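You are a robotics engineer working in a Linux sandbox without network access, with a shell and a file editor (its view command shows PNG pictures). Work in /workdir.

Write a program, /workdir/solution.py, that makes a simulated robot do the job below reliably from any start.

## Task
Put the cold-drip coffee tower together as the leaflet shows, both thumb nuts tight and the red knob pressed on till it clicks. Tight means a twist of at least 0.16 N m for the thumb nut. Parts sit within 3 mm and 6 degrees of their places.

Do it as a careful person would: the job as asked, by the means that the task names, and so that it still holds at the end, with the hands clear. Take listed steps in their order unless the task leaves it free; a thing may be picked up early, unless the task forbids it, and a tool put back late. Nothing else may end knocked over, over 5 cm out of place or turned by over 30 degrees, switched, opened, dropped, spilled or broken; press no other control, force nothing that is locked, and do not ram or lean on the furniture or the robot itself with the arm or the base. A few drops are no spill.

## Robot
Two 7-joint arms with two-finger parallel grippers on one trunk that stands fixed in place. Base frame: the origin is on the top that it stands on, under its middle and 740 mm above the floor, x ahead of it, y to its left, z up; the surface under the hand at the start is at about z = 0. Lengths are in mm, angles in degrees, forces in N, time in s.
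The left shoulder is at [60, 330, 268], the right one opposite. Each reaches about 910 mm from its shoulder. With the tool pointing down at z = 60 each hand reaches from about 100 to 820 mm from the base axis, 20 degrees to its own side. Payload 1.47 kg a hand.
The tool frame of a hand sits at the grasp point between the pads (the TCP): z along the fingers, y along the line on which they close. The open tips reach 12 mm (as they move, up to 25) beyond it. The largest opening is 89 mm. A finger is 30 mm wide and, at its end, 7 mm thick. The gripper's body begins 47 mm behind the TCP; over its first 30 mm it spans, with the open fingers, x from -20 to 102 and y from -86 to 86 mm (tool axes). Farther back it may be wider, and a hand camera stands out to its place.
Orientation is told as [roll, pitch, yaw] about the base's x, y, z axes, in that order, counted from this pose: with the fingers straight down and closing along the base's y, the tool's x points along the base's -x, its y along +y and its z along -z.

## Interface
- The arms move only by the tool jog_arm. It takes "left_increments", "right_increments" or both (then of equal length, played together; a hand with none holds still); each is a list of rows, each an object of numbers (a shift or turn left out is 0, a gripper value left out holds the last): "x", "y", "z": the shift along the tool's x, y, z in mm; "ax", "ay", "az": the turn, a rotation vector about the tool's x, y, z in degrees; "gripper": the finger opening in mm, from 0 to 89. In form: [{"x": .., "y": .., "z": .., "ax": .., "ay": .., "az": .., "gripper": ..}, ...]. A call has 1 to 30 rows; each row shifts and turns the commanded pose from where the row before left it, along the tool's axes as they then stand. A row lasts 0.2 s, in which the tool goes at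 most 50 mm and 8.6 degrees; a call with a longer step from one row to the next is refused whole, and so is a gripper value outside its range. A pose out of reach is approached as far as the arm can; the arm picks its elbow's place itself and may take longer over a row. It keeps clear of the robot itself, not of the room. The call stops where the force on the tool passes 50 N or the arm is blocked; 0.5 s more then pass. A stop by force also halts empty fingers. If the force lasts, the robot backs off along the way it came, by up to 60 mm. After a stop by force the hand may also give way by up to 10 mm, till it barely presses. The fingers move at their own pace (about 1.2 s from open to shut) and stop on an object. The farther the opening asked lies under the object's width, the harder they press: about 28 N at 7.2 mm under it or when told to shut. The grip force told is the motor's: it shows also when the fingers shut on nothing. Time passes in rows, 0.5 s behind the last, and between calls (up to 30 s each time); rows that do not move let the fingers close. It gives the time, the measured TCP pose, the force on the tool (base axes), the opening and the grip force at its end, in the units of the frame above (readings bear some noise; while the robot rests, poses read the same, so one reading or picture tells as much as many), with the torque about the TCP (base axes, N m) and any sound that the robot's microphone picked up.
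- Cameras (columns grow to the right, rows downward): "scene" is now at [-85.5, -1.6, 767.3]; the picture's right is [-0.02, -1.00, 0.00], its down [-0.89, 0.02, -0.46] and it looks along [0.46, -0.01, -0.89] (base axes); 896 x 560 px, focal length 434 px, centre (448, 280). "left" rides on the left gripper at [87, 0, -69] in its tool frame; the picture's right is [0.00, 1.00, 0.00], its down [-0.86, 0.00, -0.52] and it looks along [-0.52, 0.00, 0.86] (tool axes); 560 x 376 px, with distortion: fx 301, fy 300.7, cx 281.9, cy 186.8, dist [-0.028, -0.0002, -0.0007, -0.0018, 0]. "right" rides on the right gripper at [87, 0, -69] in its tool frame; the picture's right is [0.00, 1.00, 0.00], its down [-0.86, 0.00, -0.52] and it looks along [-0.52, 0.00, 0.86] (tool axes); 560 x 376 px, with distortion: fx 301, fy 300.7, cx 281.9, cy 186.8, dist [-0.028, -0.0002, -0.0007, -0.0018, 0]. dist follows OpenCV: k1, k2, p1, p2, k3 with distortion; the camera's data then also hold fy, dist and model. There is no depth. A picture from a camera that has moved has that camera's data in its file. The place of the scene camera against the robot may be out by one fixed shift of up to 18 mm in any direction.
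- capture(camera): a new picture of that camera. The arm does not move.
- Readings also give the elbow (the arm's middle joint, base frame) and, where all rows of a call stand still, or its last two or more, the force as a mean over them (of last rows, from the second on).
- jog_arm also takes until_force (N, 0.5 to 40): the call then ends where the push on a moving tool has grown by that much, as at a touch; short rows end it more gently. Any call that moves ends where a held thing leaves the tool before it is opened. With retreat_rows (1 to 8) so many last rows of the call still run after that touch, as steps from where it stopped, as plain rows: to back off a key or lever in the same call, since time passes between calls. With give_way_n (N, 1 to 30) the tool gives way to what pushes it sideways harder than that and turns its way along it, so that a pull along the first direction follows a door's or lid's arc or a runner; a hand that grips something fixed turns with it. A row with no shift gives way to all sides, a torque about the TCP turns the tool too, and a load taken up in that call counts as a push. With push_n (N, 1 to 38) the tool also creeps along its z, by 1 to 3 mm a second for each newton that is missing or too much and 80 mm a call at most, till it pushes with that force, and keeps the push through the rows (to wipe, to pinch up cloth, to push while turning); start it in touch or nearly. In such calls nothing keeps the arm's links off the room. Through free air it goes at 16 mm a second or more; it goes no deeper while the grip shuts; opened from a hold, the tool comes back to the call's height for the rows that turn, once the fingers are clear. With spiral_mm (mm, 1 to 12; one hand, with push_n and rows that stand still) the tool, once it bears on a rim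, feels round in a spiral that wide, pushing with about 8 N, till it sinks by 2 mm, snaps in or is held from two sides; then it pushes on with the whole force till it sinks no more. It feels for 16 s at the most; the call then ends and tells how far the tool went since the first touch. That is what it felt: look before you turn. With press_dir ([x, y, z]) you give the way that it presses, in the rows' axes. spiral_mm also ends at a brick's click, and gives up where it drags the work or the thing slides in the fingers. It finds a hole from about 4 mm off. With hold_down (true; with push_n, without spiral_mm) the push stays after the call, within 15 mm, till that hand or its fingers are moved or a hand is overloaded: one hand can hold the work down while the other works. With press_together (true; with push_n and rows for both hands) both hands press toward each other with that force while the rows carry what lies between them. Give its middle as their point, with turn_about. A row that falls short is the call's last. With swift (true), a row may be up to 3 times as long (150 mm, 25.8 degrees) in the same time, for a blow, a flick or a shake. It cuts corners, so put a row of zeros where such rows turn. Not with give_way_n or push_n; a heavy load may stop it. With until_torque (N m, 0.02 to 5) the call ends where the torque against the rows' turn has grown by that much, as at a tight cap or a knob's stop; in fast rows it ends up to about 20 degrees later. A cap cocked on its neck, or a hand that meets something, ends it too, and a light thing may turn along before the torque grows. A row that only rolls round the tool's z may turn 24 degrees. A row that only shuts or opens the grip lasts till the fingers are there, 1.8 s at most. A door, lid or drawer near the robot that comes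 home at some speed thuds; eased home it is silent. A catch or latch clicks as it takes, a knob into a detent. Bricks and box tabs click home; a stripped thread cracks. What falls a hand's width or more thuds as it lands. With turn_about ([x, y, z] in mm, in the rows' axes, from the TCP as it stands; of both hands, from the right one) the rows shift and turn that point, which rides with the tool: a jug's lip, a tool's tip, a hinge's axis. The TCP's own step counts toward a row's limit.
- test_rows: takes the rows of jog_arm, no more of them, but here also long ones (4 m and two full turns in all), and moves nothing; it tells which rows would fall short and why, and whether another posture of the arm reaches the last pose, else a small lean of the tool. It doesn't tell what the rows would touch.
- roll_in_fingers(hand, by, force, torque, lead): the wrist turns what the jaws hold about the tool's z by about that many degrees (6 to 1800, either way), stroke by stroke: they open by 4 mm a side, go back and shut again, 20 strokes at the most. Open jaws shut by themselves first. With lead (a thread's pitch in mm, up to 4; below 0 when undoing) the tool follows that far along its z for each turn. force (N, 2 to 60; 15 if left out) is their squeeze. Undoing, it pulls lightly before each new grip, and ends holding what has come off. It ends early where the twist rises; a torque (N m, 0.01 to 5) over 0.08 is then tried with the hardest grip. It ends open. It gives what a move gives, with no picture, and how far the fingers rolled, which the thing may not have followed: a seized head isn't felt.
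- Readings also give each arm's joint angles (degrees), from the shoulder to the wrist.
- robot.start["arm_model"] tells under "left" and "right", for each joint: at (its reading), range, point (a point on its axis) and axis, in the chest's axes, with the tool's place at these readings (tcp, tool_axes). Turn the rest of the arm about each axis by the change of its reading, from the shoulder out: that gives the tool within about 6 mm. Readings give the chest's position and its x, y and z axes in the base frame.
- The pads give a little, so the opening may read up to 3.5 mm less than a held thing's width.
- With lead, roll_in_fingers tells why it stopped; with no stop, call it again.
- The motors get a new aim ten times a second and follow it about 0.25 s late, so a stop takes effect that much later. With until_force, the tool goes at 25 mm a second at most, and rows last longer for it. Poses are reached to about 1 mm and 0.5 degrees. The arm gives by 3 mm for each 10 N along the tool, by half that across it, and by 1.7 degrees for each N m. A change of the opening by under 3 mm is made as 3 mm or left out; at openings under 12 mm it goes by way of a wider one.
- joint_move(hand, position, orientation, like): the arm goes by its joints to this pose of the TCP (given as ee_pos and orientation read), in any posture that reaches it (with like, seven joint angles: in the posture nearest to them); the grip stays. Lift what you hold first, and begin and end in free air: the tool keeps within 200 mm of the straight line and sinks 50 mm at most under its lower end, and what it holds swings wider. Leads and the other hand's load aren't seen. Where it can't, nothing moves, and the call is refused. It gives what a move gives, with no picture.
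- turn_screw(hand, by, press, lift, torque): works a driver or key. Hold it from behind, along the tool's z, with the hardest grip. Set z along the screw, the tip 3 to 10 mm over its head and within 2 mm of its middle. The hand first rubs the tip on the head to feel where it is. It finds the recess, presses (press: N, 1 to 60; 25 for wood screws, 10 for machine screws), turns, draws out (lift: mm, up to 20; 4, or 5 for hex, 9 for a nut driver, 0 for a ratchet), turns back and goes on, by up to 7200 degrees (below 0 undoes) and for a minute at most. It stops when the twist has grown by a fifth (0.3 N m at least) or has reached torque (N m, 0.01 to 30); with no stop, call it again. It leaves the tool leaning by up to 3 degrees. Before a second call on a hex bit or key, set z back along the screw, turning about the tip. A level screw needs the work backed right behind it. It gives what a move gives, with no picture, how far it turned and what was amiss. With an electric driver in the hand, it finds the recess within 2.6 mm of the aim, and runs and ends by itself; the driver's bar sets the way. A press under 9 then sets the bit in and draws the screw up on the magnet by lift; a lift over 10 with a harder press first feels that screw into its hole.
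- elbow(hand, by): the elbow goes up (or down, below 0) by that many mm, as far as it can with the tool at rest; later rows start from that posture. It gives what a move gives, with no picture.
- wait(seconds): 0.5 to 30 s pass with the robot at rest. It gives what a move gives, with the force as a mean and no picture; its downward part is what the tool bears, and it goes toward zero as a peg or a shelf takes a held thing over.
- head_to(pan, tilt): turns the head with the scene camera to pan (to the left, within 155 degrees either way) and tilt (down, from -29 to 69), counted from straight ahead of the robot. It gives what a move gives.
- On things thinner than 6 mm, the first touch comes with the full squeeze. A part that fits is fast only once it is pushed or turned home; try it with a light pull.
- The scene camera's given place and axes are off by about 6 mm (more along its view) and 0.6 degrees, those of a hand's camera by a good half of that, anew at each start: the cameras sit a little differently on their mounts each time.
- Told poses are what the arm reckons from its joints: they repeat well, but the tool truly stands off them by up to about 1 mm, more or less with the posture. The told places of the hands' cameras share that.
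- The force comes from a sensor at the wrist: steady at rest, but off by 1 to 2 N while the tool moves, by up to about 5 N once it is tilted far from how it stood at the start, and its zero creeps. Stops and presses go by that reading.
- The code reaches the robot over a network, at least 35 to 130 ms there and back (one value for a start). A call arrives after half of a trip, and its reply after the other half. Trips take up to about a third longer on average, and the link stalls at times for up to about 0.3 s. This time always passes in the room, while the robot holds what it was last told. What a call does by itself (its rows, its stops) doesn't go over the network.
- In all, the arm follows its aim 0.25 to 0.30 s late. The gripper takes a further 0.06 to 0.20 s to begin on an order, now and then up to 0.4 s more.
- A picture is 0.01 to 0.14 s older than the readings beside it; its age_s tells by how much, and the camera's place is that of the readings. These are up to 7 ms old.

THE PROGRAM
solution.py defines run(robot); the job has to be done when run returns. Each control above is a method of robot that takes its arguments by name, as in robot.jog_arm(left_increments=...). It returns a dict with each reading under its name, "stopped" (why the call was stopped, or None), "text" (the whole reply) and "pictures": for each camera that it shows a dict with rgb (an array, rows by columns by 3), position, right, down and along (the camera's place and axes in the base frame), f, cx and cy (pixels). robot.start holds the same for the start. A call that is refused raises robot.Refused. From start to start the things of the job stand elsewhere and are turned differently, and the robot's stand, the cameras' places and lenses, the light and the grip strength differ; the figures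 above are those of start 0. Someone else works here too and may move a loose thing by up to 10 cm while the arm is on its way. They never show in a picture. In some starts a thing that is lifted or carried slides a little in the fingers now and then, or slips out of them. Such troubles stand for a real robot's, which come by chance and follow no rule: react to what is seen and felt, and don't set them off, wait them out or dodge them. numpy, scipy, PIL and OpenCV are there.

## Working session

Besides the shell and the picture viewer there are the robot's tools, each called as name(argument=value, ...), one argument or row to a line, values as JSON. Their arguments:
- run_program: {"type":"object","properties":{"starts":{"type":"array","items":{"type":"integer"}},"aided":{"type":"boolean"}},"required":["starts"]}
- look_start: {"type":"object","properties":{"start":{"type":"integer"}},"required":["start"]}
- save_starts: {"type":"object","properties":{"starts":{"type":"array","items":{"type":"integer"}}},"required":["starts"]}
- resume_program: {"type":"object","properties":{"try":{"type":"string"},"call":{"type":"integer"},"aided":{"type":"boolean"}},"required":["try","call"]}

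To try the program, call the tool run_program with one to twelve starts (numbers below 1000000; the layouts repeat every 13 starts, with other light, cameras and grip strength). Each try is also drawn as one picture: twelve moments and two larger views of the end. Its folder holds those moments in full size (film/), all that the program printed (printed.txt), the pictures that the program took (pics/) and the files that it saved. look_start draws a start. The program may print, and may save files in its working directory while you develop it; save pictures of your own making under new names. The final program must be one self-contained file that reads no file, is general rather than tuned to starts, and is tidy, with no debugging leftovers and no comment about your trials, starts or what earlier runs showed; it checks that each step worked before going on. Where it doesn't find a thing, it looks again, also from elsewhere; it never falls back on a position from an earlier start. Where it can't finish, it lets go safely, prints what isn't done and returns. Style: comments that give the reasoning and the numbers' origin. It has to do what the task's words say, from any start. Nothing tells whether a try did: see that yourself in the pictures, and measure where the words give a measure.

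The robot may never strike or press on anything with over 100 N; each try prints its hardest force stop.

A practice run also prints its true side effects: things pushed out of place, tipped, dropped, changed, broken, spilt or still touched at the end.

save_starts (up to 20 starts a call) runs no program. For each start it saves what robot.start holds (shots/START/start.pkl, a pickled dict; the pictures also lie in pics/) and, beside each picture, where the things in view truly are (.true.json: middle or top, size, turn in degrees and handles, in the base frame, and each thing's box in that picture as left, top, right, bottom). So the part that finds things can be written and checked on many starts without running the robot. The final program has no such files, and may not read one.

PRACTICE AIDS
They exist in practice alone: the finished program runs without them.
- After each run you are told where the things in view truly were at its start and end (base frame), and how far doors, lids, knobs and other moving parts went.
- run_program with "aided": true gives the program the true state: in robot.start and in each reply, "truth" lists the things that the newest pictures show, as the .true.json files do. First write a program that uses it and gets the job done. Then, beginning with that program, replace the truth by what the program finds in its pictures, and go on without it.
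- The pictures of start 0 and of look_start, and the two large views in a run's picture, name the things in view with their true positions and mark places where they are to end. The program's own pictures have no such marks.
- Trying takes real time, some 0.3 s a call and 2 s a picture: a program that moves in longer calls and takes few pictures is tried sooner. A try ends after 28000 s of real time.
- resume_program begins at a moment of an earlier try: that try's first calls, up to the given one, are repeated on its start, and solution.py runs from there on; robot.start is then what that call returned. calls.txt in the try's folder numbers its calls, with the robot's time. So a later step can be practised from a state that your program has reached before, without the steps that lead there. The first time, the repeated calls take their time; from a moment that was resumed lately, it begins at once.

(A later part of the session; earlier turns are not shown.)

```bash
cd /workdir; cat src/40_arm.py src/50_cell.py
```

```text
# ---------------------------------------------------------------- arms

class Link:
    """The robot, the newest of each of its readings, and the sounds it has heard."""

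    def __init__(self, robot):
        self.robot, self.now, self.sounds = robot, dict(robot.start), []

    def __call__(self, control, **arguments):
        try:
            reply = getattr(self.robot, control)(**arguments)
        except self.robot.Refused as refusal:
            raise Refusal(f"{control} was refused: {refusal}") from None
        self.now.update(reply)
        if reply.get("heard"):
            self.sounds.append(str(reply["heard"]))
        return reply


class Arm:
    """One arm: its kinematics, its moves, its camera and what it holds."""

    def __init__(self, link, side):
        self.link, self.side = link, side
        model, chest = link.now["arm_model"][side], np.array(link.now["chest position"])
        chest_axes = np.array(link.now["chest axes"])
        self.rest = np.array(model["at"])
        self.limits = np.array(model["range"]) + (4, -4)
        self.pivots = np.array(model["point"]) @ chest_axes + chest
        self.axles = unit(np.array(model["axis"]) @ chest_axes)
        self.rest_p = np.array(model["tcp"]) @ chest_axes + chest
        self.rest_R = Rotation.from_matrix((np.array(model["tool_axes"]) @ chest_axes).T).as_matrix()
        self.shoulder = flat(self.pivots[0])
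        (p, R), picture = self.pose, link.now["pictures"][side]
        self.camera = (picture["position"] - p) @ R, np.array([picture[k] for k in ("right", "down", "along")]) @ R
        self.mount = np.zeros(7)  # the camera's mount error, see View.correct
        self.held = None  # the held thing, in the tool's frame
        self.grasp = None  # how it was gripped
        self.lost = None  # the last thing that slipped out, as it hung in the fingers
        self.set_home(self.raised(0))
        self.aim = self.pose  # rows add to the commanded pose, so it is tracked here

    def reading(self, name):
        return np.array(self.link.now[f"{self.side}_{name}"], float)

    @property
    def pose(self):
        angles = self.reading("orientation")
        return self.reading("ee_pos"), Rotation.from_euler("xyz", angles, degrees=True).as_matrix() @ DOWN

    @property
    def opening(self):
        return float(self.reading("grip_width"))

    @property
    def is_parked(self):
        return length(self.pose[0] - self.chain(self.home)[0]) < 10

    def chain(self, joints):
        """The tool's pose and each joint's point and axis at these angles."""
        R, shift = np.eye(3), np.zeros(3)
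        points, axles = np.zeros((7, 3)), np.zeros((7, 3))
        for k, change in enumerate(joints - self.rest):
            points[k], axles[k] = R @ self.pivots[k] + shift, R @ self.axles[k]
            R = R @ turn(self.axles[k] * change)
            shift = points[k] - R @ self.pivots[k]
        return R @ self.rest_p + shift, R @ self.rest_R, points, axles

    def polar(self, p, R):
        """Bearing and distance from the shoulder, and the hand's turn against that bearing."""
        out = flat(p) - self.shoulder
        return bearing(out), length(out), wrap(camera_side(R) - bearing(out))

    def solve(self, p, R):
        """Joint angles for a pose with the elbow straight up, or None. Past 150 degrees of wrist turn
        the arm would leave that posture by itself; far behind the shoulder it has no room to turn back."""
        around, _, twist = self.polar(p, R)
        if abs(twist) > 150 or abs(around) > 115:
            return None
        side = np.sign(self.shoulder[1])
        joints = np.array([-side * around, 0, 0, 90, 0, 90, side * twist])
        for _ in range(30):
            at, axes, points, axles = self.chain(joints)
            # 200 mm count as much as a radian; the last row holds the third joint at zero.
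            miss = np.r_[(p - at) / 200, np.radians(turn_vector(R @ axes.T)), -0.01 * np.radians(joints[2])]
            if length(miss[:6]) < 0.0005:
                return joints
            slope = np.vstack([np.cross(axles, at - points).T / 200, axles.T, 0.01 * np.eye(7)[2]])
            step = np.degrees(np.linalg.solve(slope.T @ slope + 1e-6 * np.eye(7), slope.T @ miss))
            joints = np.clip(joints + step * min(1, 25 / np.abs(step).max()), *self.limits.T)
        return None

    def raised(self, around):
        """The posture with the hand drawn in high over everything, at that bearing."""
        return self.solve(self.shoulder + 230 * heading(around) + 540 * UP, tool_axes(around))

    def balls(self, joints):
        """Centres and radii of balls that cover the arm from the upper arm to the wrist."""
        points = self.chain(joints)[2]
        links = [np.linspace(points[a], points[b], n) for a, b, n in ((1, 3, 6), (3, 5, 8), (5, 6, 3))]
        return np.vstack(links), np.r_[np.full(14, 62.0), 62, 58, 45]

    def set_home(self, joints):
        """Notes the posture in which it parks, and balls that cover it there, with hand and column."""
        centres, radii = self.balls(joints)
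        ends = [self.chain(joints)[0] + 60 * UP, self.shoulder + 100 * UP, self.shoulder + 180 * UP]
        self.home, self.parked = joints, (np.vstack([centres, ends]), np.r_[radii, 105, 62, 62])

    def body(self):
        """The arm and its hand as they stand, as things that hide others."""
        (p, R), points = self.pose, self.chain(self.reading("joint angles"))[2]
        parts = [Thing("hand", p, R=R, solids=[Solid("black", -170, 30, 20, half=(75, 70), at=(25, 0))])]
        for a, b in zip(points[[1, 3, 5]], points[[3, 5, 6]]):
            along = Rotation.align_vectors([b - a], [UP])[0].as_matrix()
            parts.append(Thing("link", a, R=along, solids=[Solid("white", -60, length(b - a) + 60, 70)]))
        return parts

    def order(self, control, **arguments):
        """Sends a move and tells whether it was stopped. The pads give by up to
        3.5 mm; if the fingers end closer than that, the held part is gone."""
        stopped = bool(self.link(control, **arguments)["stopped"])
        if self.held and self.opening < self.grasp.width - 3.5:
            self.lost, self.held, self.aim = self.held.carried_by(*self.pose), None, self.pose
            raise Trouble(f"the {self.lost.kind} slipped out of the fingers")
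        return stopped

    def jog(self, rows, **options):
        options[f"{self.side}_increments"] = rows
        return self.order("jog_arm", **{name: value for name, value in options.items() if value is not None})

    def move(self, poses, step=40.0, touch=None, rest=1):
        """Goes through the poses in straight lines, `step` mm a row. With `touch`
        it stops at that many newtons. Tells whether it was stopped."""
        way = [self.aim]
        for p, R in poses:
            p0, R0 = way[-1]
            swing = turn_vector(R0.T @ R)
            n = int(max(length(p - p0) / step, length(swing) / 8)) + 1
            way += [(p0 + (p - p0) * k / n, R0 @ turn(swing * k / n)) for k in range(1, n + 1)]
        way += [way[-1]] * rest
        while len(way) > 1:
            leg, way = way[:31], way[30:]
            rows = [dict(zip(("x", "y", "z", "ax", "ay", "az"), np.r_[(b - a) @ A, turn_vector(A.T @ B)].tolist()))
                    for (a, A), (b, B) in zip(leg, leg[1:])]
            if self.jog(rows, until_force=touch):
                # A stop leaves the commanded pose on the line, where the tool has got to.
                here = self.pose[0]
                line = [(a + (b - a) * share, A) for (a, A), (b, _) in zip(leg, leg[1:]) for share in np.linspace(0, 1, 41)]
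                self.aim = min(line, key=lambda pose: length(pose[0] - here))
                return True
            self.aim = leg[-1]
        return False

    def go(self, poses, step=40.0, touch=None):
        """A move through free air, which must end where it was sent."""
        p, R = poses[-1]
        for _ in range(3):
            if self.move(poses, step, touch):
                raise Trouble(f"the {self.side} hand met something on its way")
            if length(self.pose[0] - p) < 2.0 and length(turn_vector(self.pose[1].T @ R)) < 0.8:
                return
            if length(self.pose[0] - p) > 15:
                break
            self.aim, poses = self.pose, [(p, R)]
        self.aim = self.pose
        raise Trouble(f"the {self.side} hand fell short")

    def shift(self, by, step=40.0, touch=None):
        return self.move([(self.aim[0] + by, self.aim[1])], step, touch)

    def swing(self, joints):
        """Goes by the joints, all evenly, so the elbow stays up; rows would let it
        sag sideways. Legs of 50 degrees keep the tool near the straight line."""
        start = self.reading("joint angles")
        legs = int(np.abs(joints - start)[:4].max() / 50) + 1
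        for like in np.linspace(start, joints, legs + 1)[1:]:
            p, R = self.chain(like)[:2]
            angles = Rotation.from_matrix(R @ DOWN).as_euler("xyz", degrees=True)
            try:
                stopped = self.order("joint_move", hand=self.side, position=p.tolist(),
                                     orientation=angles.tolist(), like=like.tolist())
            except Refusal:
                # The robot's own planner found no way; rows can follow the one that was checked here.
                note("refused", self.reading("joint angles"), like)
                self.go([self.chain(joints)[:2] for joints in np.linspace(self.reading("joint angles"), like, 12)[1:]])
                continue
            self.aim = self.pose if stopped else (p, R)
            if stopped:
                raise Trouble(f"the {self.side} hand was stopped on its way")

    def press(self, force, rows=1, **yielding):
        """Pushes straight down with that force, giving way or feeling round as asked."""
        self.jog([{}] * rows, push_n=force, press_dir=(-UP @ self.pose[1]).tolist(), **yielding)
        self.aim = self.pose

    def roll(self, by, sink=0.0, step=24.0, torque=None):
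        """Turns the tool about its z, going `sink` mm along it. With `torque` it stops
        at that many N m. Tells whether it was stopped."""
        n = int(abs(by) / step) + 1
        stopped = self.jog([{"az": by / n, "z": sink / n}] * n, until_torque=torque)
        self.aim = self.pose
        return stopped

    def grip(self, opening):
        self.jog([{"gripper": float(np.clip(opening, 0, 89))}])

    def let_go(self, opening):
        """Opens the hand, and gives what it held at the place where it is now."""
        part, self.held = self.held.carried_by(*self.pose), None
        self.grip(opening)
        return part

    def skin(self, opening=None):
        """Points on the hand and on what it holds, in the tool's frame."""
        own = hand_points(round(self.opening if opening is None else opening))
        return np.vstack([own, self.held.rims()]) if self.held else own

    def look(self, near):
        """A picture from the hand's camera, once the arm has come to rest."""
        self.order("wait", seconds=0.5)
        picture, (p, R) = self.link("capture", camera=self.side)["pictures"][self.side], self.pose
        # The camera's told place wanders by 1 mm against the tool's; a held part must not.
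        right, down, along = self.camera[1] @ R.T
        picture = dict(picture, position=p + R @ self.camera[0], right=right, down=down, along=along)
        view = View(picture, [fingers(p, R, self.opening)] + near)
        view.correct(self.mount)
        return view


# ---------------------------------------------------------------- getting about

class Cell:
    """What is known of the table, and clear ways for the hands over it."""

    def __init__(self, robot):
        self.link = Link(robot)
        self.arms = [Arm(self.link, side) for side in ("left", "right")]
        self.fixed = [Thing("mast", (0, 0, 0))] + [Thing("column", arm.shoulder) for arm in self.arms]
        self.loose = []  # all that stands about on the table
        self.tower = []  # the base and the parts on it
        self.unseen = []  # room to keep out of while a fallen part may stick up there
        self.fallen = {}  # by kind, where parts were last known that may lie in any way now
        self.table = self.room = None  # outlines, as rows of (normal, offset)

    @property
    def base(self):
        return self.tower[0]

    def things(self, *but):
        return [t for t in self.fixed + self.loose + self.tower if t not in but]

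    def move_tower(self, base):
        """Notes a new place of the base, flat on the table; the parts on it go with it."""
        riders = [part.seen_from(self.base.p, self.base.R) for part in self.tower]
        for part, rider in zip(self.tower, riders):
            moved = rider.carried_by(flat(base.p), turn_z(base.yaw))
            part.p, part.R = moved.p, moved.R

    def other(self, arm):
        return self.arms[1 - self.arms.index(arm)]

    def gap(self, arm, joints, skin, but=()):
        """The least distance of arm, hand and load from anything, up to 30 mm."""
        if joints is None:
            return -np.inf
        p, R = arm.chain(joints)[:2]
        skin = p + skin @ R.T
        centres, radii = arm.balls(joints)
        gap = 30.0 if skin[:, 2].min() > 1.5 else 0.0
        for thing in self.things(*but) + self.unseen:
            if length(flat(thing.p - p)) < thing.radius + 260:
                gap = min(gap, thing.distance(skin).min())
            if thing.height + thing.p[2] > 100 and thing.kind != "column":
                gap = min(gap, (thing.distance(centres, exact=100) - radii).min())
        if self.room is not None:
            gap = min(gap, depth_in(self.room, skin[::7]).min(), (depth_in(self.room, centres) - radii).min())
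        # The other arm is parked while this one moves; the robot refuses to come within 85 mm of it.
        theirs, sizes = self.other(arm).parked
        mine, own = np.vstack([centres, skin[::40]]), np.r_[radii, np.zeros(len(skin[::40]))]
        gap = min(gap, (np.linalg.norm(mine[:, None] - theirs, axis=2) - own[:, None] - sizes).min() - 85)
        return float(gap)

    def way_gap(self, arm, poses, skin, but=(), least=-np.inf):
        """The least gap along a row of poses; it gives up once that is under `least`."""
        gap = np.inf
        for p, R in poses:
            gap = min(gap, self.gap(arm, arm.solve(p, R), skin, but))
            if gap < least or gap == -np.inf:
                break
        return gap

    def climb(self, arm, p, R, margin):
        """Clear poses from this one upward, drawn in or out where straight up isn't clear."""
        skin, poses = arm.skin(), [(p, R)]
        margin = min(margin, self.way_gap(arm, poses, skin) - 1)
        out = unit(flat(p) - arm.shoulder)
        while p[2] < 520:
            steps = (p + 25 * UP + aside * out for aside in (0, -20, 20, -40))
            p = next((q for q in steps if self.way_gap(arm, [(q, R)], skin) > margin), None)
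            if p is None:
                break
            poses.append((p, R))
        return poses

    def can_swing(self, arm, start, end, margin):
        """Whether the even turn of all joints from one posture to another is clear."""
        if start is None or end is None:
            return False
        skin = arm.skin()
        # So many degrees of each joint move the hand by about 25 mm.
        n = int((np.abs(end - start) / (2.5, 2.5, 4, 3.5, 8, 8, 12)).max()) + 2
        ends = min(self.gap(arm, joints, skin) for joints in (start, end))
        least = max(min(margin, ends - 2), 2)
        # Every fourth posture first: most ways that fail do so for a long stretch.
        way = np.linspace(start, end, n)
        return all(self.gap(arm, joints, skin) > least for k in (2, 0, 1, 3) for joints in way[k::4])

    def travel(self, arm, p, R, margins=(20, 7)):
        """Takes the hand to a pose: up, across by the joints and down, as low as is clear."""
        self.park(self.other(arm))
        # The valve in its holder, 114 mm, is the tallest part that might stand there unseen.
        lowest = 130 - min((arm.skin() @ axes.T)[:, 2].min() for axes in (R, arm.aim[1]))
        side = np.sign(arm.shoulder[1])
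        for margin in margins:
            up, down = self.climb(arm, *arm.aim, margin), self.climb(arm, p, R, margin)
            tops = [[k for k, (q, _) in enumerate(way) if q[2] >= min(lowest, way[-1][0][2])][::2] for way in (up, down)]
            for around, (i, j) in itertools.product((None, -35 * side), sorted(itertools.product(*tops), key=sum)):
                stops = [arm.solve(*up[i]) if i else arm.reading("joint angles"), arm.solve(*down[j])]
                if around is not None:
                    # A detour by a point in front of the shoulder, where the elbow has most room.
                    front = arm.shoulder + 330 * heading(around) + max(up[i][0][2], down[j][0][2], 380) * UP
                    stops.insert(1, arm.solve(front, tool_axes(around)))
                if all(self.can_swing(arm, a, b, margin) for a, b in zip(stops, stops[1:])):
                    if i:
                        arm.go(up[1:i + 1])
                    for joints in stops[1:]:
                        arm.swing(joints)
                    if j:
                        arm.go(down[j - 1::-1])
                    return
        raise Trouble(f"the {arm.side} hand has no clear way")

    def park(self, arm):
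        if not arm.is_parked:
            self.travel(arm, *arm.chain(arm.home)[:2], margins=(20, 7, 2))

    def choose_homes(self):
        """Each arm parks as far round to its own side as there is room."""
        for arm in self.arms:
            for around in (50, 25):
                home = arm.raised(around * np.sign(arm.shoulder[1]))
                if self.gap(arm, home, hand_points(89)) > 20:
                    arm.set_home(home)
                    arm.swing(home)
                    break


def depth_in(outline, pts):
    """How far points lie inside a convex outline."""
    return -(pts[..., :2] @ outline[:, :2].T + outline[:, 2]).max(-1)
```

```bash
cd /workdir; cat src/60_survey.py src/70_plan.py
```

```text
# ---------------------------------------------------------------- finding the parts

# Large and plain things come first: once found, they can't be taken for others.
SEARCH_ORDER = ("leaflet", "base", "tank", "walnut", "beech", "holder", "lid", "dish", "funnel",
                "cylinder", "carafe", "filter", "knob", "nut", "nut")
# Poses to look from, in rounds: x, y, z and the camera's side for the left hand,
# mirrored for the right. All lie over the leaflet, which is 265 mm high.
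LOOKOUTS = ((), ((190, 50, 330, 0), (520, 220, 420, 0)),
            ((330, 220, 430, 110), (330, 400, 430, -120), (620, 150, 380, -20), (120, 130, 380, -60)))
SOCKET = np.array([40.0, 0.0, 6.0])  # where the valve stands in its holder


def off_by(thing, mm, degrees):
    """How far off a thing may be, for `fit`. One that stands can hardly rise or lean."""
    yaw = 0 if thing.is_round else degrees
    return thing, (mm, mm, 0.4, 0.2, 0.2, yaw) if thing.stands else (1.5, 1.5, 1.5, 2, 2, yaw)


class Survey(Cell):
    """Finds the things on the table, and keeps an eye on them."""

    def __init__(self, robot):
        super().__init__(robot)
        self.scene_mount = np.zeros(7)

    def look(self, arm):
        return arm.look(self.other(arm).body())

    def overview(self):
        picture = self.link("capture", camera="scene")["pictures"]["scene"]
        view = View(picture, self.arms[0].body() + self.arms[1].body())
        view.correct(self.scene_mount)
        return view

    def look_from(self, arm, poses):
        """Pictures from those of the poses that the hand can get to."""
        views = []
        for p, R in poses:
            if self.way_gap(arm, [(p, R)], arm.skin()) > 10:
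                try:
                    self.travel(arm, p, R)
                except Trouble:
                    continue
                views.append(self.look(arm))
        self.park(arm)
        return views

    def outline_table(self, view):
        """The hands keep over the table, for a wall may stand right behind any edge,
        and over the strip in which the arms stand and their elbows swing."""
        green = cv2.morphologyEx((view.odds["table"] > 0.6).astype(np.uint8), cv2.MORPH_OPEN, np.ones((7, 7)))
        _, labels, stats, _ = cv2.connectedComponentsWithStats(green)
        pixels = np.argwhere(labels == 1 + stats[1:, cv2.CC_STAT_AREA].argmax())[::7, ::-1]
        top = view.on_level(pixels, 0)[:, :2]
        self.table = ConvexHull(top).equations
        self.room = ConvexHull(np.vstack([top, list(itertools.product((-400, 400), (-450, 450)))])).equations

    def refine(self, thing, views, reaches=(7, 5, 3, 2, 2)):
        """Fits a standing thing to its edges in the nearest views. Gives the share
        of them that was found, or None if no view shows it."""
        top = thing.p + thing.height * UP
        views = [v for v in views if v.shows(v.project(top), 10) and not v.hidden(top[None], self.things(thing))[0]]
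        views = sorted(views, key=lambda v: length(v.eye - top))[:4]
        return fit([off_by(thing, 5, 3)], views, self.things(thing), reaches=reaches)[0] if views else None

    def is_gone(self, thing, views):
        """Whether the bare table shows where a thing was known to stand; through the clear carafe it shows by half."""
        return any(view.share("table", thing, self.things(thing)) > 0.8 for view in views)

    def missing(self, kinds):
        kinds = list(kinds)
        for thing in self.loose + self.tower:
            if thing.kind in kinds:
                kinds.remove(thing.kind)
        return kinds

    def search(self, kinds, views):
        """Looks for things of these kinds in the pictures, by colour and then by their edges."""
        chart, found = Map(views), []
        for kind in kinds:
            score, thing = chart.best(kind, self.things())
            note("found", kind, score, thing.p, thing.yaw)
            # Clear things score 0.2 to 0.6, the others over 0.4; the arms' white flanges pass for a filter at 0.4.
            if score > (0.5 if kind == "filter" else 0.2):
                self.loose.append(thing)
                found.append(thing)
                if kind == "holder":
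                    self.find_valve(thing, views)
        for thing in found:
            shelves = [t for t in self.loose if t.kind in ("walnut", "beech") and thing.is_round]
            thing.p[2] = 10 * any(t.distance(thing.p + 5 * UP[None])[0] < 0 for t in shelves)
        # Until the cameras are trued on the base, the pictures don't agree on edges.
        self.prune([t for t in found if self.tower], views)

    def prune(self, things, views):
        """Forgets those of the things whose edges the pictures don't bear out."""
        for thing in things:
            found = None if thing.kind == "leaflet" else self.refine(thing, views)
            note("refined", thing.kind, found, thing.p, thing.yaw)
            if found is not None and found < 0.3:
                self.loose.remove(thing)

    def find_valve(self, holder, views):
        """The holder looks alike from both ends, but for the valve in one of them."""
        self.loose = [t for t in self.loose if t.kind != "valve" or not t.stands]
        if self.missing(["valve"]) and "valve" not in self.fallen:
            ends = [holder.moved(holder.p, holder.R @ turn_z(half)) for half in (0, 180)]
            stems = [Thing("stem", end.world(SOCKET), solids=SHAPES["valve"][2:]) for end in ends]
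            brass = [sum(view.share("brass", stem, self.things(holder)) for view in views) for stem in stems]
            note("valve", brass)
            holder.R = ends[int(np.argmax(brass))].R
            self.loose.append(Thing("valve", holder.world(SOCKET)))

    def rounds(self):
        """Pictures from ever more places."""
        for spots in LOOKOUTS:
            views = []
            for arm, mirror in zip(self.arms, (1, -1)):
                views += self.look_from(arm, [(np.array([x, mirror * y, z], float), tool_axes(mirror * side))
                                              for x, y, z, side in spots])
            yield views if spots else [self.overview()] + [self.look(arm) for arm in self.arms]

    def survey(self, views=()):
        """Brings the stock of standing things up to date, looking from more places
        while one is missing. Gives all the pictures."""
        views = list(views)
        for number, more in enumerate(self.rounds()):
            views += more
            if number == 1:
                self.loose = [t for t in self.loose if t.kind == "leaflet" or not self.is_gone(t, views)]
                self.prune([t for t in self.loose if t.stands], views)
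            if number >= 1:
                self.search([kind for kind in self.missing(SEARCH_ORDER) if kind not in self.fallen], views)
                if not set(self.missing(SEARCH_ORDER)) - set(self.fallen):
                    break
        return views

    def calibrate(self, arm):
        """Finds the hand camera's mount error from views of the tower's base, with the wrist turned all ways."""
        out = flat(self.base.p) - arm.shoulder
        over = arm.shoulder + unit(out) * np.clip(length(out), 260, 570)
        spots = ((0, 380, -120), (0, 270, -120), (0, 270, -40), (0, 270, 40), (0, 270, 120), (70, 290, 120))
        views = self.look_from(arm, [(over - back * unit(out) + z * UP, tool_axes(bearing(out) + twist))
                                     for back, z, twist in spots])
        self.tower[0] = Map(views, self.base.p[:2], 200).best("base", self.things(self.base))[1]
        found, = fit([off_by(self.base, 10, 3)], views, mount=arm.mount, reaches=(16, 12, 8, 5, 3, 2, 2))
        self.move_tower(self.base.moved(self.base.p))
        note("calibrated", arm.side, arm.mount, found, self.base.p, self.base.yaw)
        if found < 0.6:
            raise Trouble(f"the {arm.side} camera doesn't make out the tower's base")
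        return views

    def get_bearings(self):
        """Finds the base and the leaflet roughly, trues all cameras on the base, then finds the rest."""
        self.loose, self.tower, self.scene_mount[:] = [], [], 0
        for arm in self.arms:
            arm.mount[:] = 0
            arm.go([(flat(arm.pose[0]) + max(arm.pose[0][2], 400) * UP, arm.pose[1])])
        for arm in self.arms:
            arm.swing(arm.home)
        self.link("head_to", pan=0, tilt=62)
        self.outline_table(self.overview())
        views = []
        for more in self.rounds():
            views += more
            self.search(self.missing(("leaflet", "base")), views)
            if not self.missing(("leaflet", "base")):
                break
        self.tower = [t for t in self.loose if t.kind == "base"]
        if not self.tower:
            raise Trouble("the tower's base is nowhere to be seen")
        self.loose.remove(self.base)
        self.choose_homes()
        views = [view for arm in self.arms for view in self.calibrate(arm)]
        # The scene camera may be 25 mm out, more than the fit catches: start from the plain shift.
        scene = self.overview()
        seen = Map([scene], self.base.p[:2], 200).best("base", self.things(self.base))[1]
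        self.scene_mount[:3] = flat(self.base.p - seen.p) @ scene.told_axes
        scene.correct(self.scene_mount)
        found, = fit([(self.base, np.zeros(6))], [scene], mount=self.scene_mount, reaches=(9, 7, 5, 3, 2, 2))
        note("scene", found, self.scene_mount)
        for leaflet in self.loose[:]:
            self.loose[0] = Map([scene], leaflet.p[:2], 320).best("leaflet", self.things(leaflet))[1]
        self.survey(views)


# ---------------------------------------------------------------- choosing grasps

# One step of the leaflet. The part is lined up on `onto`, `x` mm along it. Its
# foot ends `seat` mm over the table, and the close fit begins `entry` mm above
# that. It is gripped across `width`, with the fingertips `tips` mm over its foot.
Step = collections.namedtuple("Step", "kind onto seat entry width tips x", defaults=[0.0])
STEPS = [
    Step("carafe", "base", 16.0, 6.5, 45, 52.5),
    Step("funnel", "carafe", 71.0, 7.0, 48, 7.5),
    Step("walnut", "base", 118.0, 77.5, 58, 2.5),
    Step("cylinder", "walnut", 98.0, 30.0, 42, 43.0),
    Step("filter", "cylinder", 102.0, 54.0, 6, 58.0),
    Step("dish", "filter", 150.0, 24.0, 46, 7.0),
    Step("beech", "base", 196.0, 21.0, 58, 2.5),
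    Step("nut", "base", 211.5, 5.5, 24, 5.0, -POST_X),
    Step("nut", "base", 211.5, 5.5, 24, 5.0, POST_X),
    Step("tank", "beech", 186.0, 20.0, 56, 52.0),
    Step("valve", "tank", 178.0, 31.0, 8, 88.0),
    Step("lid", "valve", 257.5, 29.0, 56, 7.5),
    # The valve's pin is too thin to go by; the lid's hole holds it to 0.7 mm.
    Step("knob", "lid", 277.5, 8.5, 20, 4.0),
]
STEP_OF = {step.kind: step for step in STEPS}
# Where a toppled part is gripped: the height along its axis, and its width there.
WAISTS = {"carafe": (16, 58), "funnel": (12, 48), "cylinder": (31, 52), "filter": (22, 6), "dish": (10.5, 46),
          "nut": (9, 24), "tank": (42, 56), "valve": (56, 8), "lid": (10.5, 56), "knob": (7, 20)}
# A way to hold a part: the fingers lean by `tilt`, the hand is `shift` mm off the
# middle toward its camera, which is on the side of that bearing.
Grasp = collections.namedtuple("Grasp", "score arm tilt shift width camera opening")
# Low over the table the hand tilts from where its camera meets the top to where its wrist does.
TILTS = (-40, 62)


def grasp_pose(thing, grasp):
    """Where the tool must be to hold a thing. Tilted, a corner of the 31 mm wide fingers hangs lower."""
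    R, corner = tool_axes(grasp.camera, grasp.tilt), 15.5 * abs(np.sin(np.radians(grasp.tilt)))
    if thing.is_toppled:
        tips = thing.world((0, 0, WAISTS[thing.kind][0])) + grasp.shift * heading(grasp.camera)
        tips[2] = max(tips[2] - 8, max(thing.rims()[:, 2].min(), 0) + 2 + corner)
        if thing.lean > 135:
            # Only that low corner gets at a flat part, so it comes onto the axis.
            tips += 15.5 * np.sign(grasp.tilt) * flat(R[:, 0])
    else:
        leaning, height = righting(thing.R[:, 2]).T, max(STEP_OF[thing.kind].tips, 2.5 + corner)
        R, tips = leaning @ R, thing.p + leaning @ (grasp.shift * heading(grasp.camera) + height * UP)
    return tips - tip_reach(grasp.width) * R[:, 2], R


def upright_tilt(held):
    """The tilt of the tool at which a thing, given in the tool's frame, is upright."""
    return float(np.degrees(np.arctan2(held.R[0, 2], -held.R[2, 2])))


def rest_pose(held, spot, grasp):
    """Where the tool must be to lower a held thing on a spot, with the fingers clear of the table."""
    R = tool_axes(grasp.camera, grasp.tilt)
    part = held.carried_by(np.zeros(3), R)
    tips = hand_points(round(grasp.width))
    lowest = min(part.rims()[:, 2].min(), (tips[tips[:, 2] > 0] @ R[2]).min() - 2 + spot[2])
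    return spot - flat(part.middle) - lowest * UP, R


def way_out(kind, p, R):
    """From a grasp straight up, out of any socket, then back along the fingers."""
    lifted = p + (36 if kind == "valve" else 8) * UP
    return [(p, R)] + [(lifted - back * R[:, 2], R) for back in (0, 25, 50, 75)]


class Planner(Survey):
    """Chooses the hand, the side to grip from, and where to set a part down."""

    def __init__(self, robot):
        super().__init__(robot)
        self.tried = collections.Counter()  # grasps begun, by part, arm and tilt
        self.wanted = None  # the loose part that a hand last went for

    def seat_of(self, step):
        """The part where it belongs, on the axis of what takes it."""
        onto = next(t for t in self.tower if t.kind == step.onto)
        return Thing(step.kind, flat(onto.world((step.x, 0, onto.height))) + step.seat * UP, R=self.base.R)

    def over_tower(self, part):
        """How far a part must rise to pass above the whole tower."""
        return max(t.p[2] + t.height for t in self.tower) + 18 - part.rims()[:, 2].min()

    def is_on_tower(self, part):
        return part.middle[2] > 22 and self.base.distance(flat(part.middle)[None] + 10 * UP)[0] < 5

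    def way_to(self, thing, grasp):
        """The poses from a grasp of a thing into the open; in the tower the only way is up."""
        p, R = grasp_pose(thing, grasp)
        if not self.is_on_tower(thing) or thing.is_toppled:
            return way_out(thing.kind, p, R)
        return [(p + rise * UP, R) for rise in (0, 8, *np.linspace(16, max(self.over_tower(thing), 40), 8))]

    def best_grasp(self, grasps, way_of, close, but=(), least=1.5):
        """The grasp with the most room along its way. The `close` things are bound to
        be near the fingers; they only must not be touched."""
        ways = [way_of(grasp) for grasp in grasps]
        costs = []
        for grasp, way in zip(grasps, ways):
            _, distance, twist = grasp.arm.polar(*way[0])
            # In mm of room: a wound wrist, a stretched arm and tight fingers cost a little.
            costs.append(abs(twist) / 90 + abs(distance - 420) / 200 + (20 + grasp.width - grasp.opening) / 4)
        best = grasps[0]._replace(score=-np.inf)
        for k in np.argsort(costs):
            # Past 10 mm more room is no gain.
            needed = max(best.score + costs[k], least)
            if needed >= 10:
                break
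            arm, skin = grasps[k].arm, hand_points(grasps[k].opening)
            gap = min(self.way_gap(arm, ways[k], skin, [*close, *but], needed), 10)
            if gap > needed and self.way_gap(arm, ways[k][:3], skin, but) > min(least, 0.5):
                best = grasps[k]._replace(score=gap - costs[k])
        return best

    def best_side(self, thing, arm, tilt, shift, spares=(20, 10, 4), but=(), least=1.5):
        """The best side from which to hold a thing where it is."""
        width = WAISTS[thing.kind][1] if thing.is_toppled else STEP_OF[thing.kind].width
        if not thing.is_round:
            sides = bearing(righting(thing.R[:, 2]) @ thing.R[:, 0]) + np.array([0, 180])
        elif thing.is_toppled and thing.lean < 170:
            # Where room is short, the shutting fingers may turn it a little.
            sides = bearing(thing.R[:, 2]) + np.array([0, 180] if least else [0, 180, 20, 200, -20, 160])
        else:
            sides = np.arange(0, 360, 5.0 if self.is_on_tower(thing) else 10.0)
        under = [t for t in self.tower[1:] if t.p[2] + t.height < thing.p[2] + STEP_OF[thing.kind].tips + 12]
        grasps = [Grasp(0, arm, tilt, shift, width, camera, width + spare) for camera in sides for spare in spares]
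        if thing.is_toppled:
            # Of the two sides, the one from which the hand has less far to tilt to stand it up.
            needs = [abs(upright_tilt(thing.seen_from(*grasp_pose(thing, grasp))) - np.mean(TILTS)) for grasp in grasps]
            grasps = [grasp for grasp, need in zip(grasps, needs) if need < min(needs) + 20]
        return self.best_grasp(grasps, lambda grasp: self.way_to(thing, grasp), [thing, *under], but, least)

    def side_for_seat(self, seat, grasp):
        return self.best_side(seat, grasp.arm, grasp.tilt, grasp.shift, spares=(12,))

    def plan(self, thing, seat=None, but=(), least=1.5):
        """The best grasp of a thing, and whether it can go from there straight into
        its seat; None if no hand can get at it."""
        options = []
        # In a tight corner a round part may sit at the pads' edge.
        shifts = (0, 20, -20, 40, -40) if not thing.is_round else (0,) if least else (0, 10, -10)
        for tilt in (62, 52, 42, -40, 30, -30, 15, -15, 0) if thing.is_toppled else (0, 15, -15, 30, -30, 42, -42):
            for arm, shift in itertools.product(self.arms, shifts):
                # A grasp that was tried twice in vain gives way to others.
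                cost = abs(tilt) / 8 + abs(shift) / 10 + 8 * (self.tried[thing.kind, arm, tilt] // 2)
                pick = self.best_side(thing, arm, tilt, shift, but=but, least=least)
                if not np.isfinite(pick.score):
                    continue
                if thing.is_toppled:
                    # What counts most is how nearly upright it can be set down.
                    need = upright_tilt(thing.seen_from(*grasp_pose(thing, pick)))
                    options.append((pick.score - cost - abs(need - np.clip(need, *TILTS)) / 2, pick, False))
                    continue
                if seat:
                    place = self.side_for_seat(seat, pick)
                    options.append((min(pick.score, place.score + 4) - cost, pick, True))
                # Setting a part down on the way is worth as much as 6 mm of room; the valve can't stand.
                if thing.kind != "valve":
                    options.append((pick.score - cost - 6, pick, False))
            options = [option for option in options if np.isfinite(option[0])]
            if options and not thing.is_toppled and tilt <= 0 and max(o[0] for o in options) > 4 - abs(tilt) / 4:
                break
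        return max(options, key=first)[1:] if options else None

    def in_the_way(self, thing):
        """A part that stands on a shelf or over its edge."""
        for other in self.loose:
            if other.kind in STEP_OF and other.is_round and other.kind != "valve" and not thing.is_round:
                if thing.distance(flat(other.middle)[None] + thing.middle[2] * UP)[0] < other.radius + 2:
                    return other
        return None

    def blocker(self, thing):
        """The nearest part without which a hand could get at a thing."""
        others = [t for t in self.loose if t.kind in STEP_OF and t.kind != "valve" and t is not thing]
        for other in sorted(others, key=lambda t: length(t.p - thing.p))[:3]:
            if self.plan(thing, but=[other]) and self.plan(other):
                return other
        return None

    def free_spots(self, kind):
        """Places on the table with room for a part, the best first."""
        spots = np.array([(x, y, 0.0) for x in range(160, 600, 30) for y in range(-420, 421, 30)])
        spots = spots[depth_in(self.table, spots) > 120]
        room = np.min([t.distance(spots + z * UP, exact=300) for t in self.things() for z in (5, 60, 150)], axis=0)
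        room -= Thing(kind, (0, 0, 0)).radius
        # 70 mm round it let the open hand in from any side; the middle suits both arms.
        worth = np.minimum(room, 70) - np.linalg.norm(spots - (330, 0, 0), axis=1) / 12
        return [spots[k] for k in np.argsort(-worth)[:60] if room[k] > 15]

    def plan_rest(self, arm, seat=None):
        """Where and how to set the held part down: upright, so that it can go from there into its
        seat, and the valve in its holder. If the hand can't tilt so far, a part from its side
        is laid in the open as it was, and one from its head is tipped over as far as can be."""
        held, need, spots = arm.held, upright_tilt(arm.held), self.free_spots(arm.held.kind)
        sockets = [holder.world(SOCKET) for holder in self.loose if holder.kind == "holder"]
        options = []
        if TILTS[0] - 12 < need < TILTS[1] + 12:
            options += [(spot, need) for spot in (sockets if held.kind == "valve" else spots[:30])]
        if held.kind != "valve" and abs(need - np.clip(need, *TILTS)) < 12 or abs(wrap(need - arm.grasp.tilt)) > 135:
            options += [(spot, share * np.clip(need, *TILTS)) for share in (1, 0.85) for spot in spots[:30]]
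        options += [(spot, arm.grasp.tilt) for spot in spots]
        for choosy, (spot, tilt) in itertools.product((seat and held.kind != "valve", False), options):
            grasps = [arm.grasp._replace(tilt=float(tilt), camera=camera, opening=arm.grasp.width + 20)
                      for camera in range(0, 360, 10)]
            down = self.best_grasp(grasps, lambda grasp: way_out(held.kind, *rest_pose(held, spot, grasp)), [])
            if down.score > 0 and (not choosy or (self.plan(Thing(held.kind, spot, down.camera), seat) or (None, False))[1]):
                return spot, down
        raise Trouble(f"there is no room to set the {held.kind} down")
```

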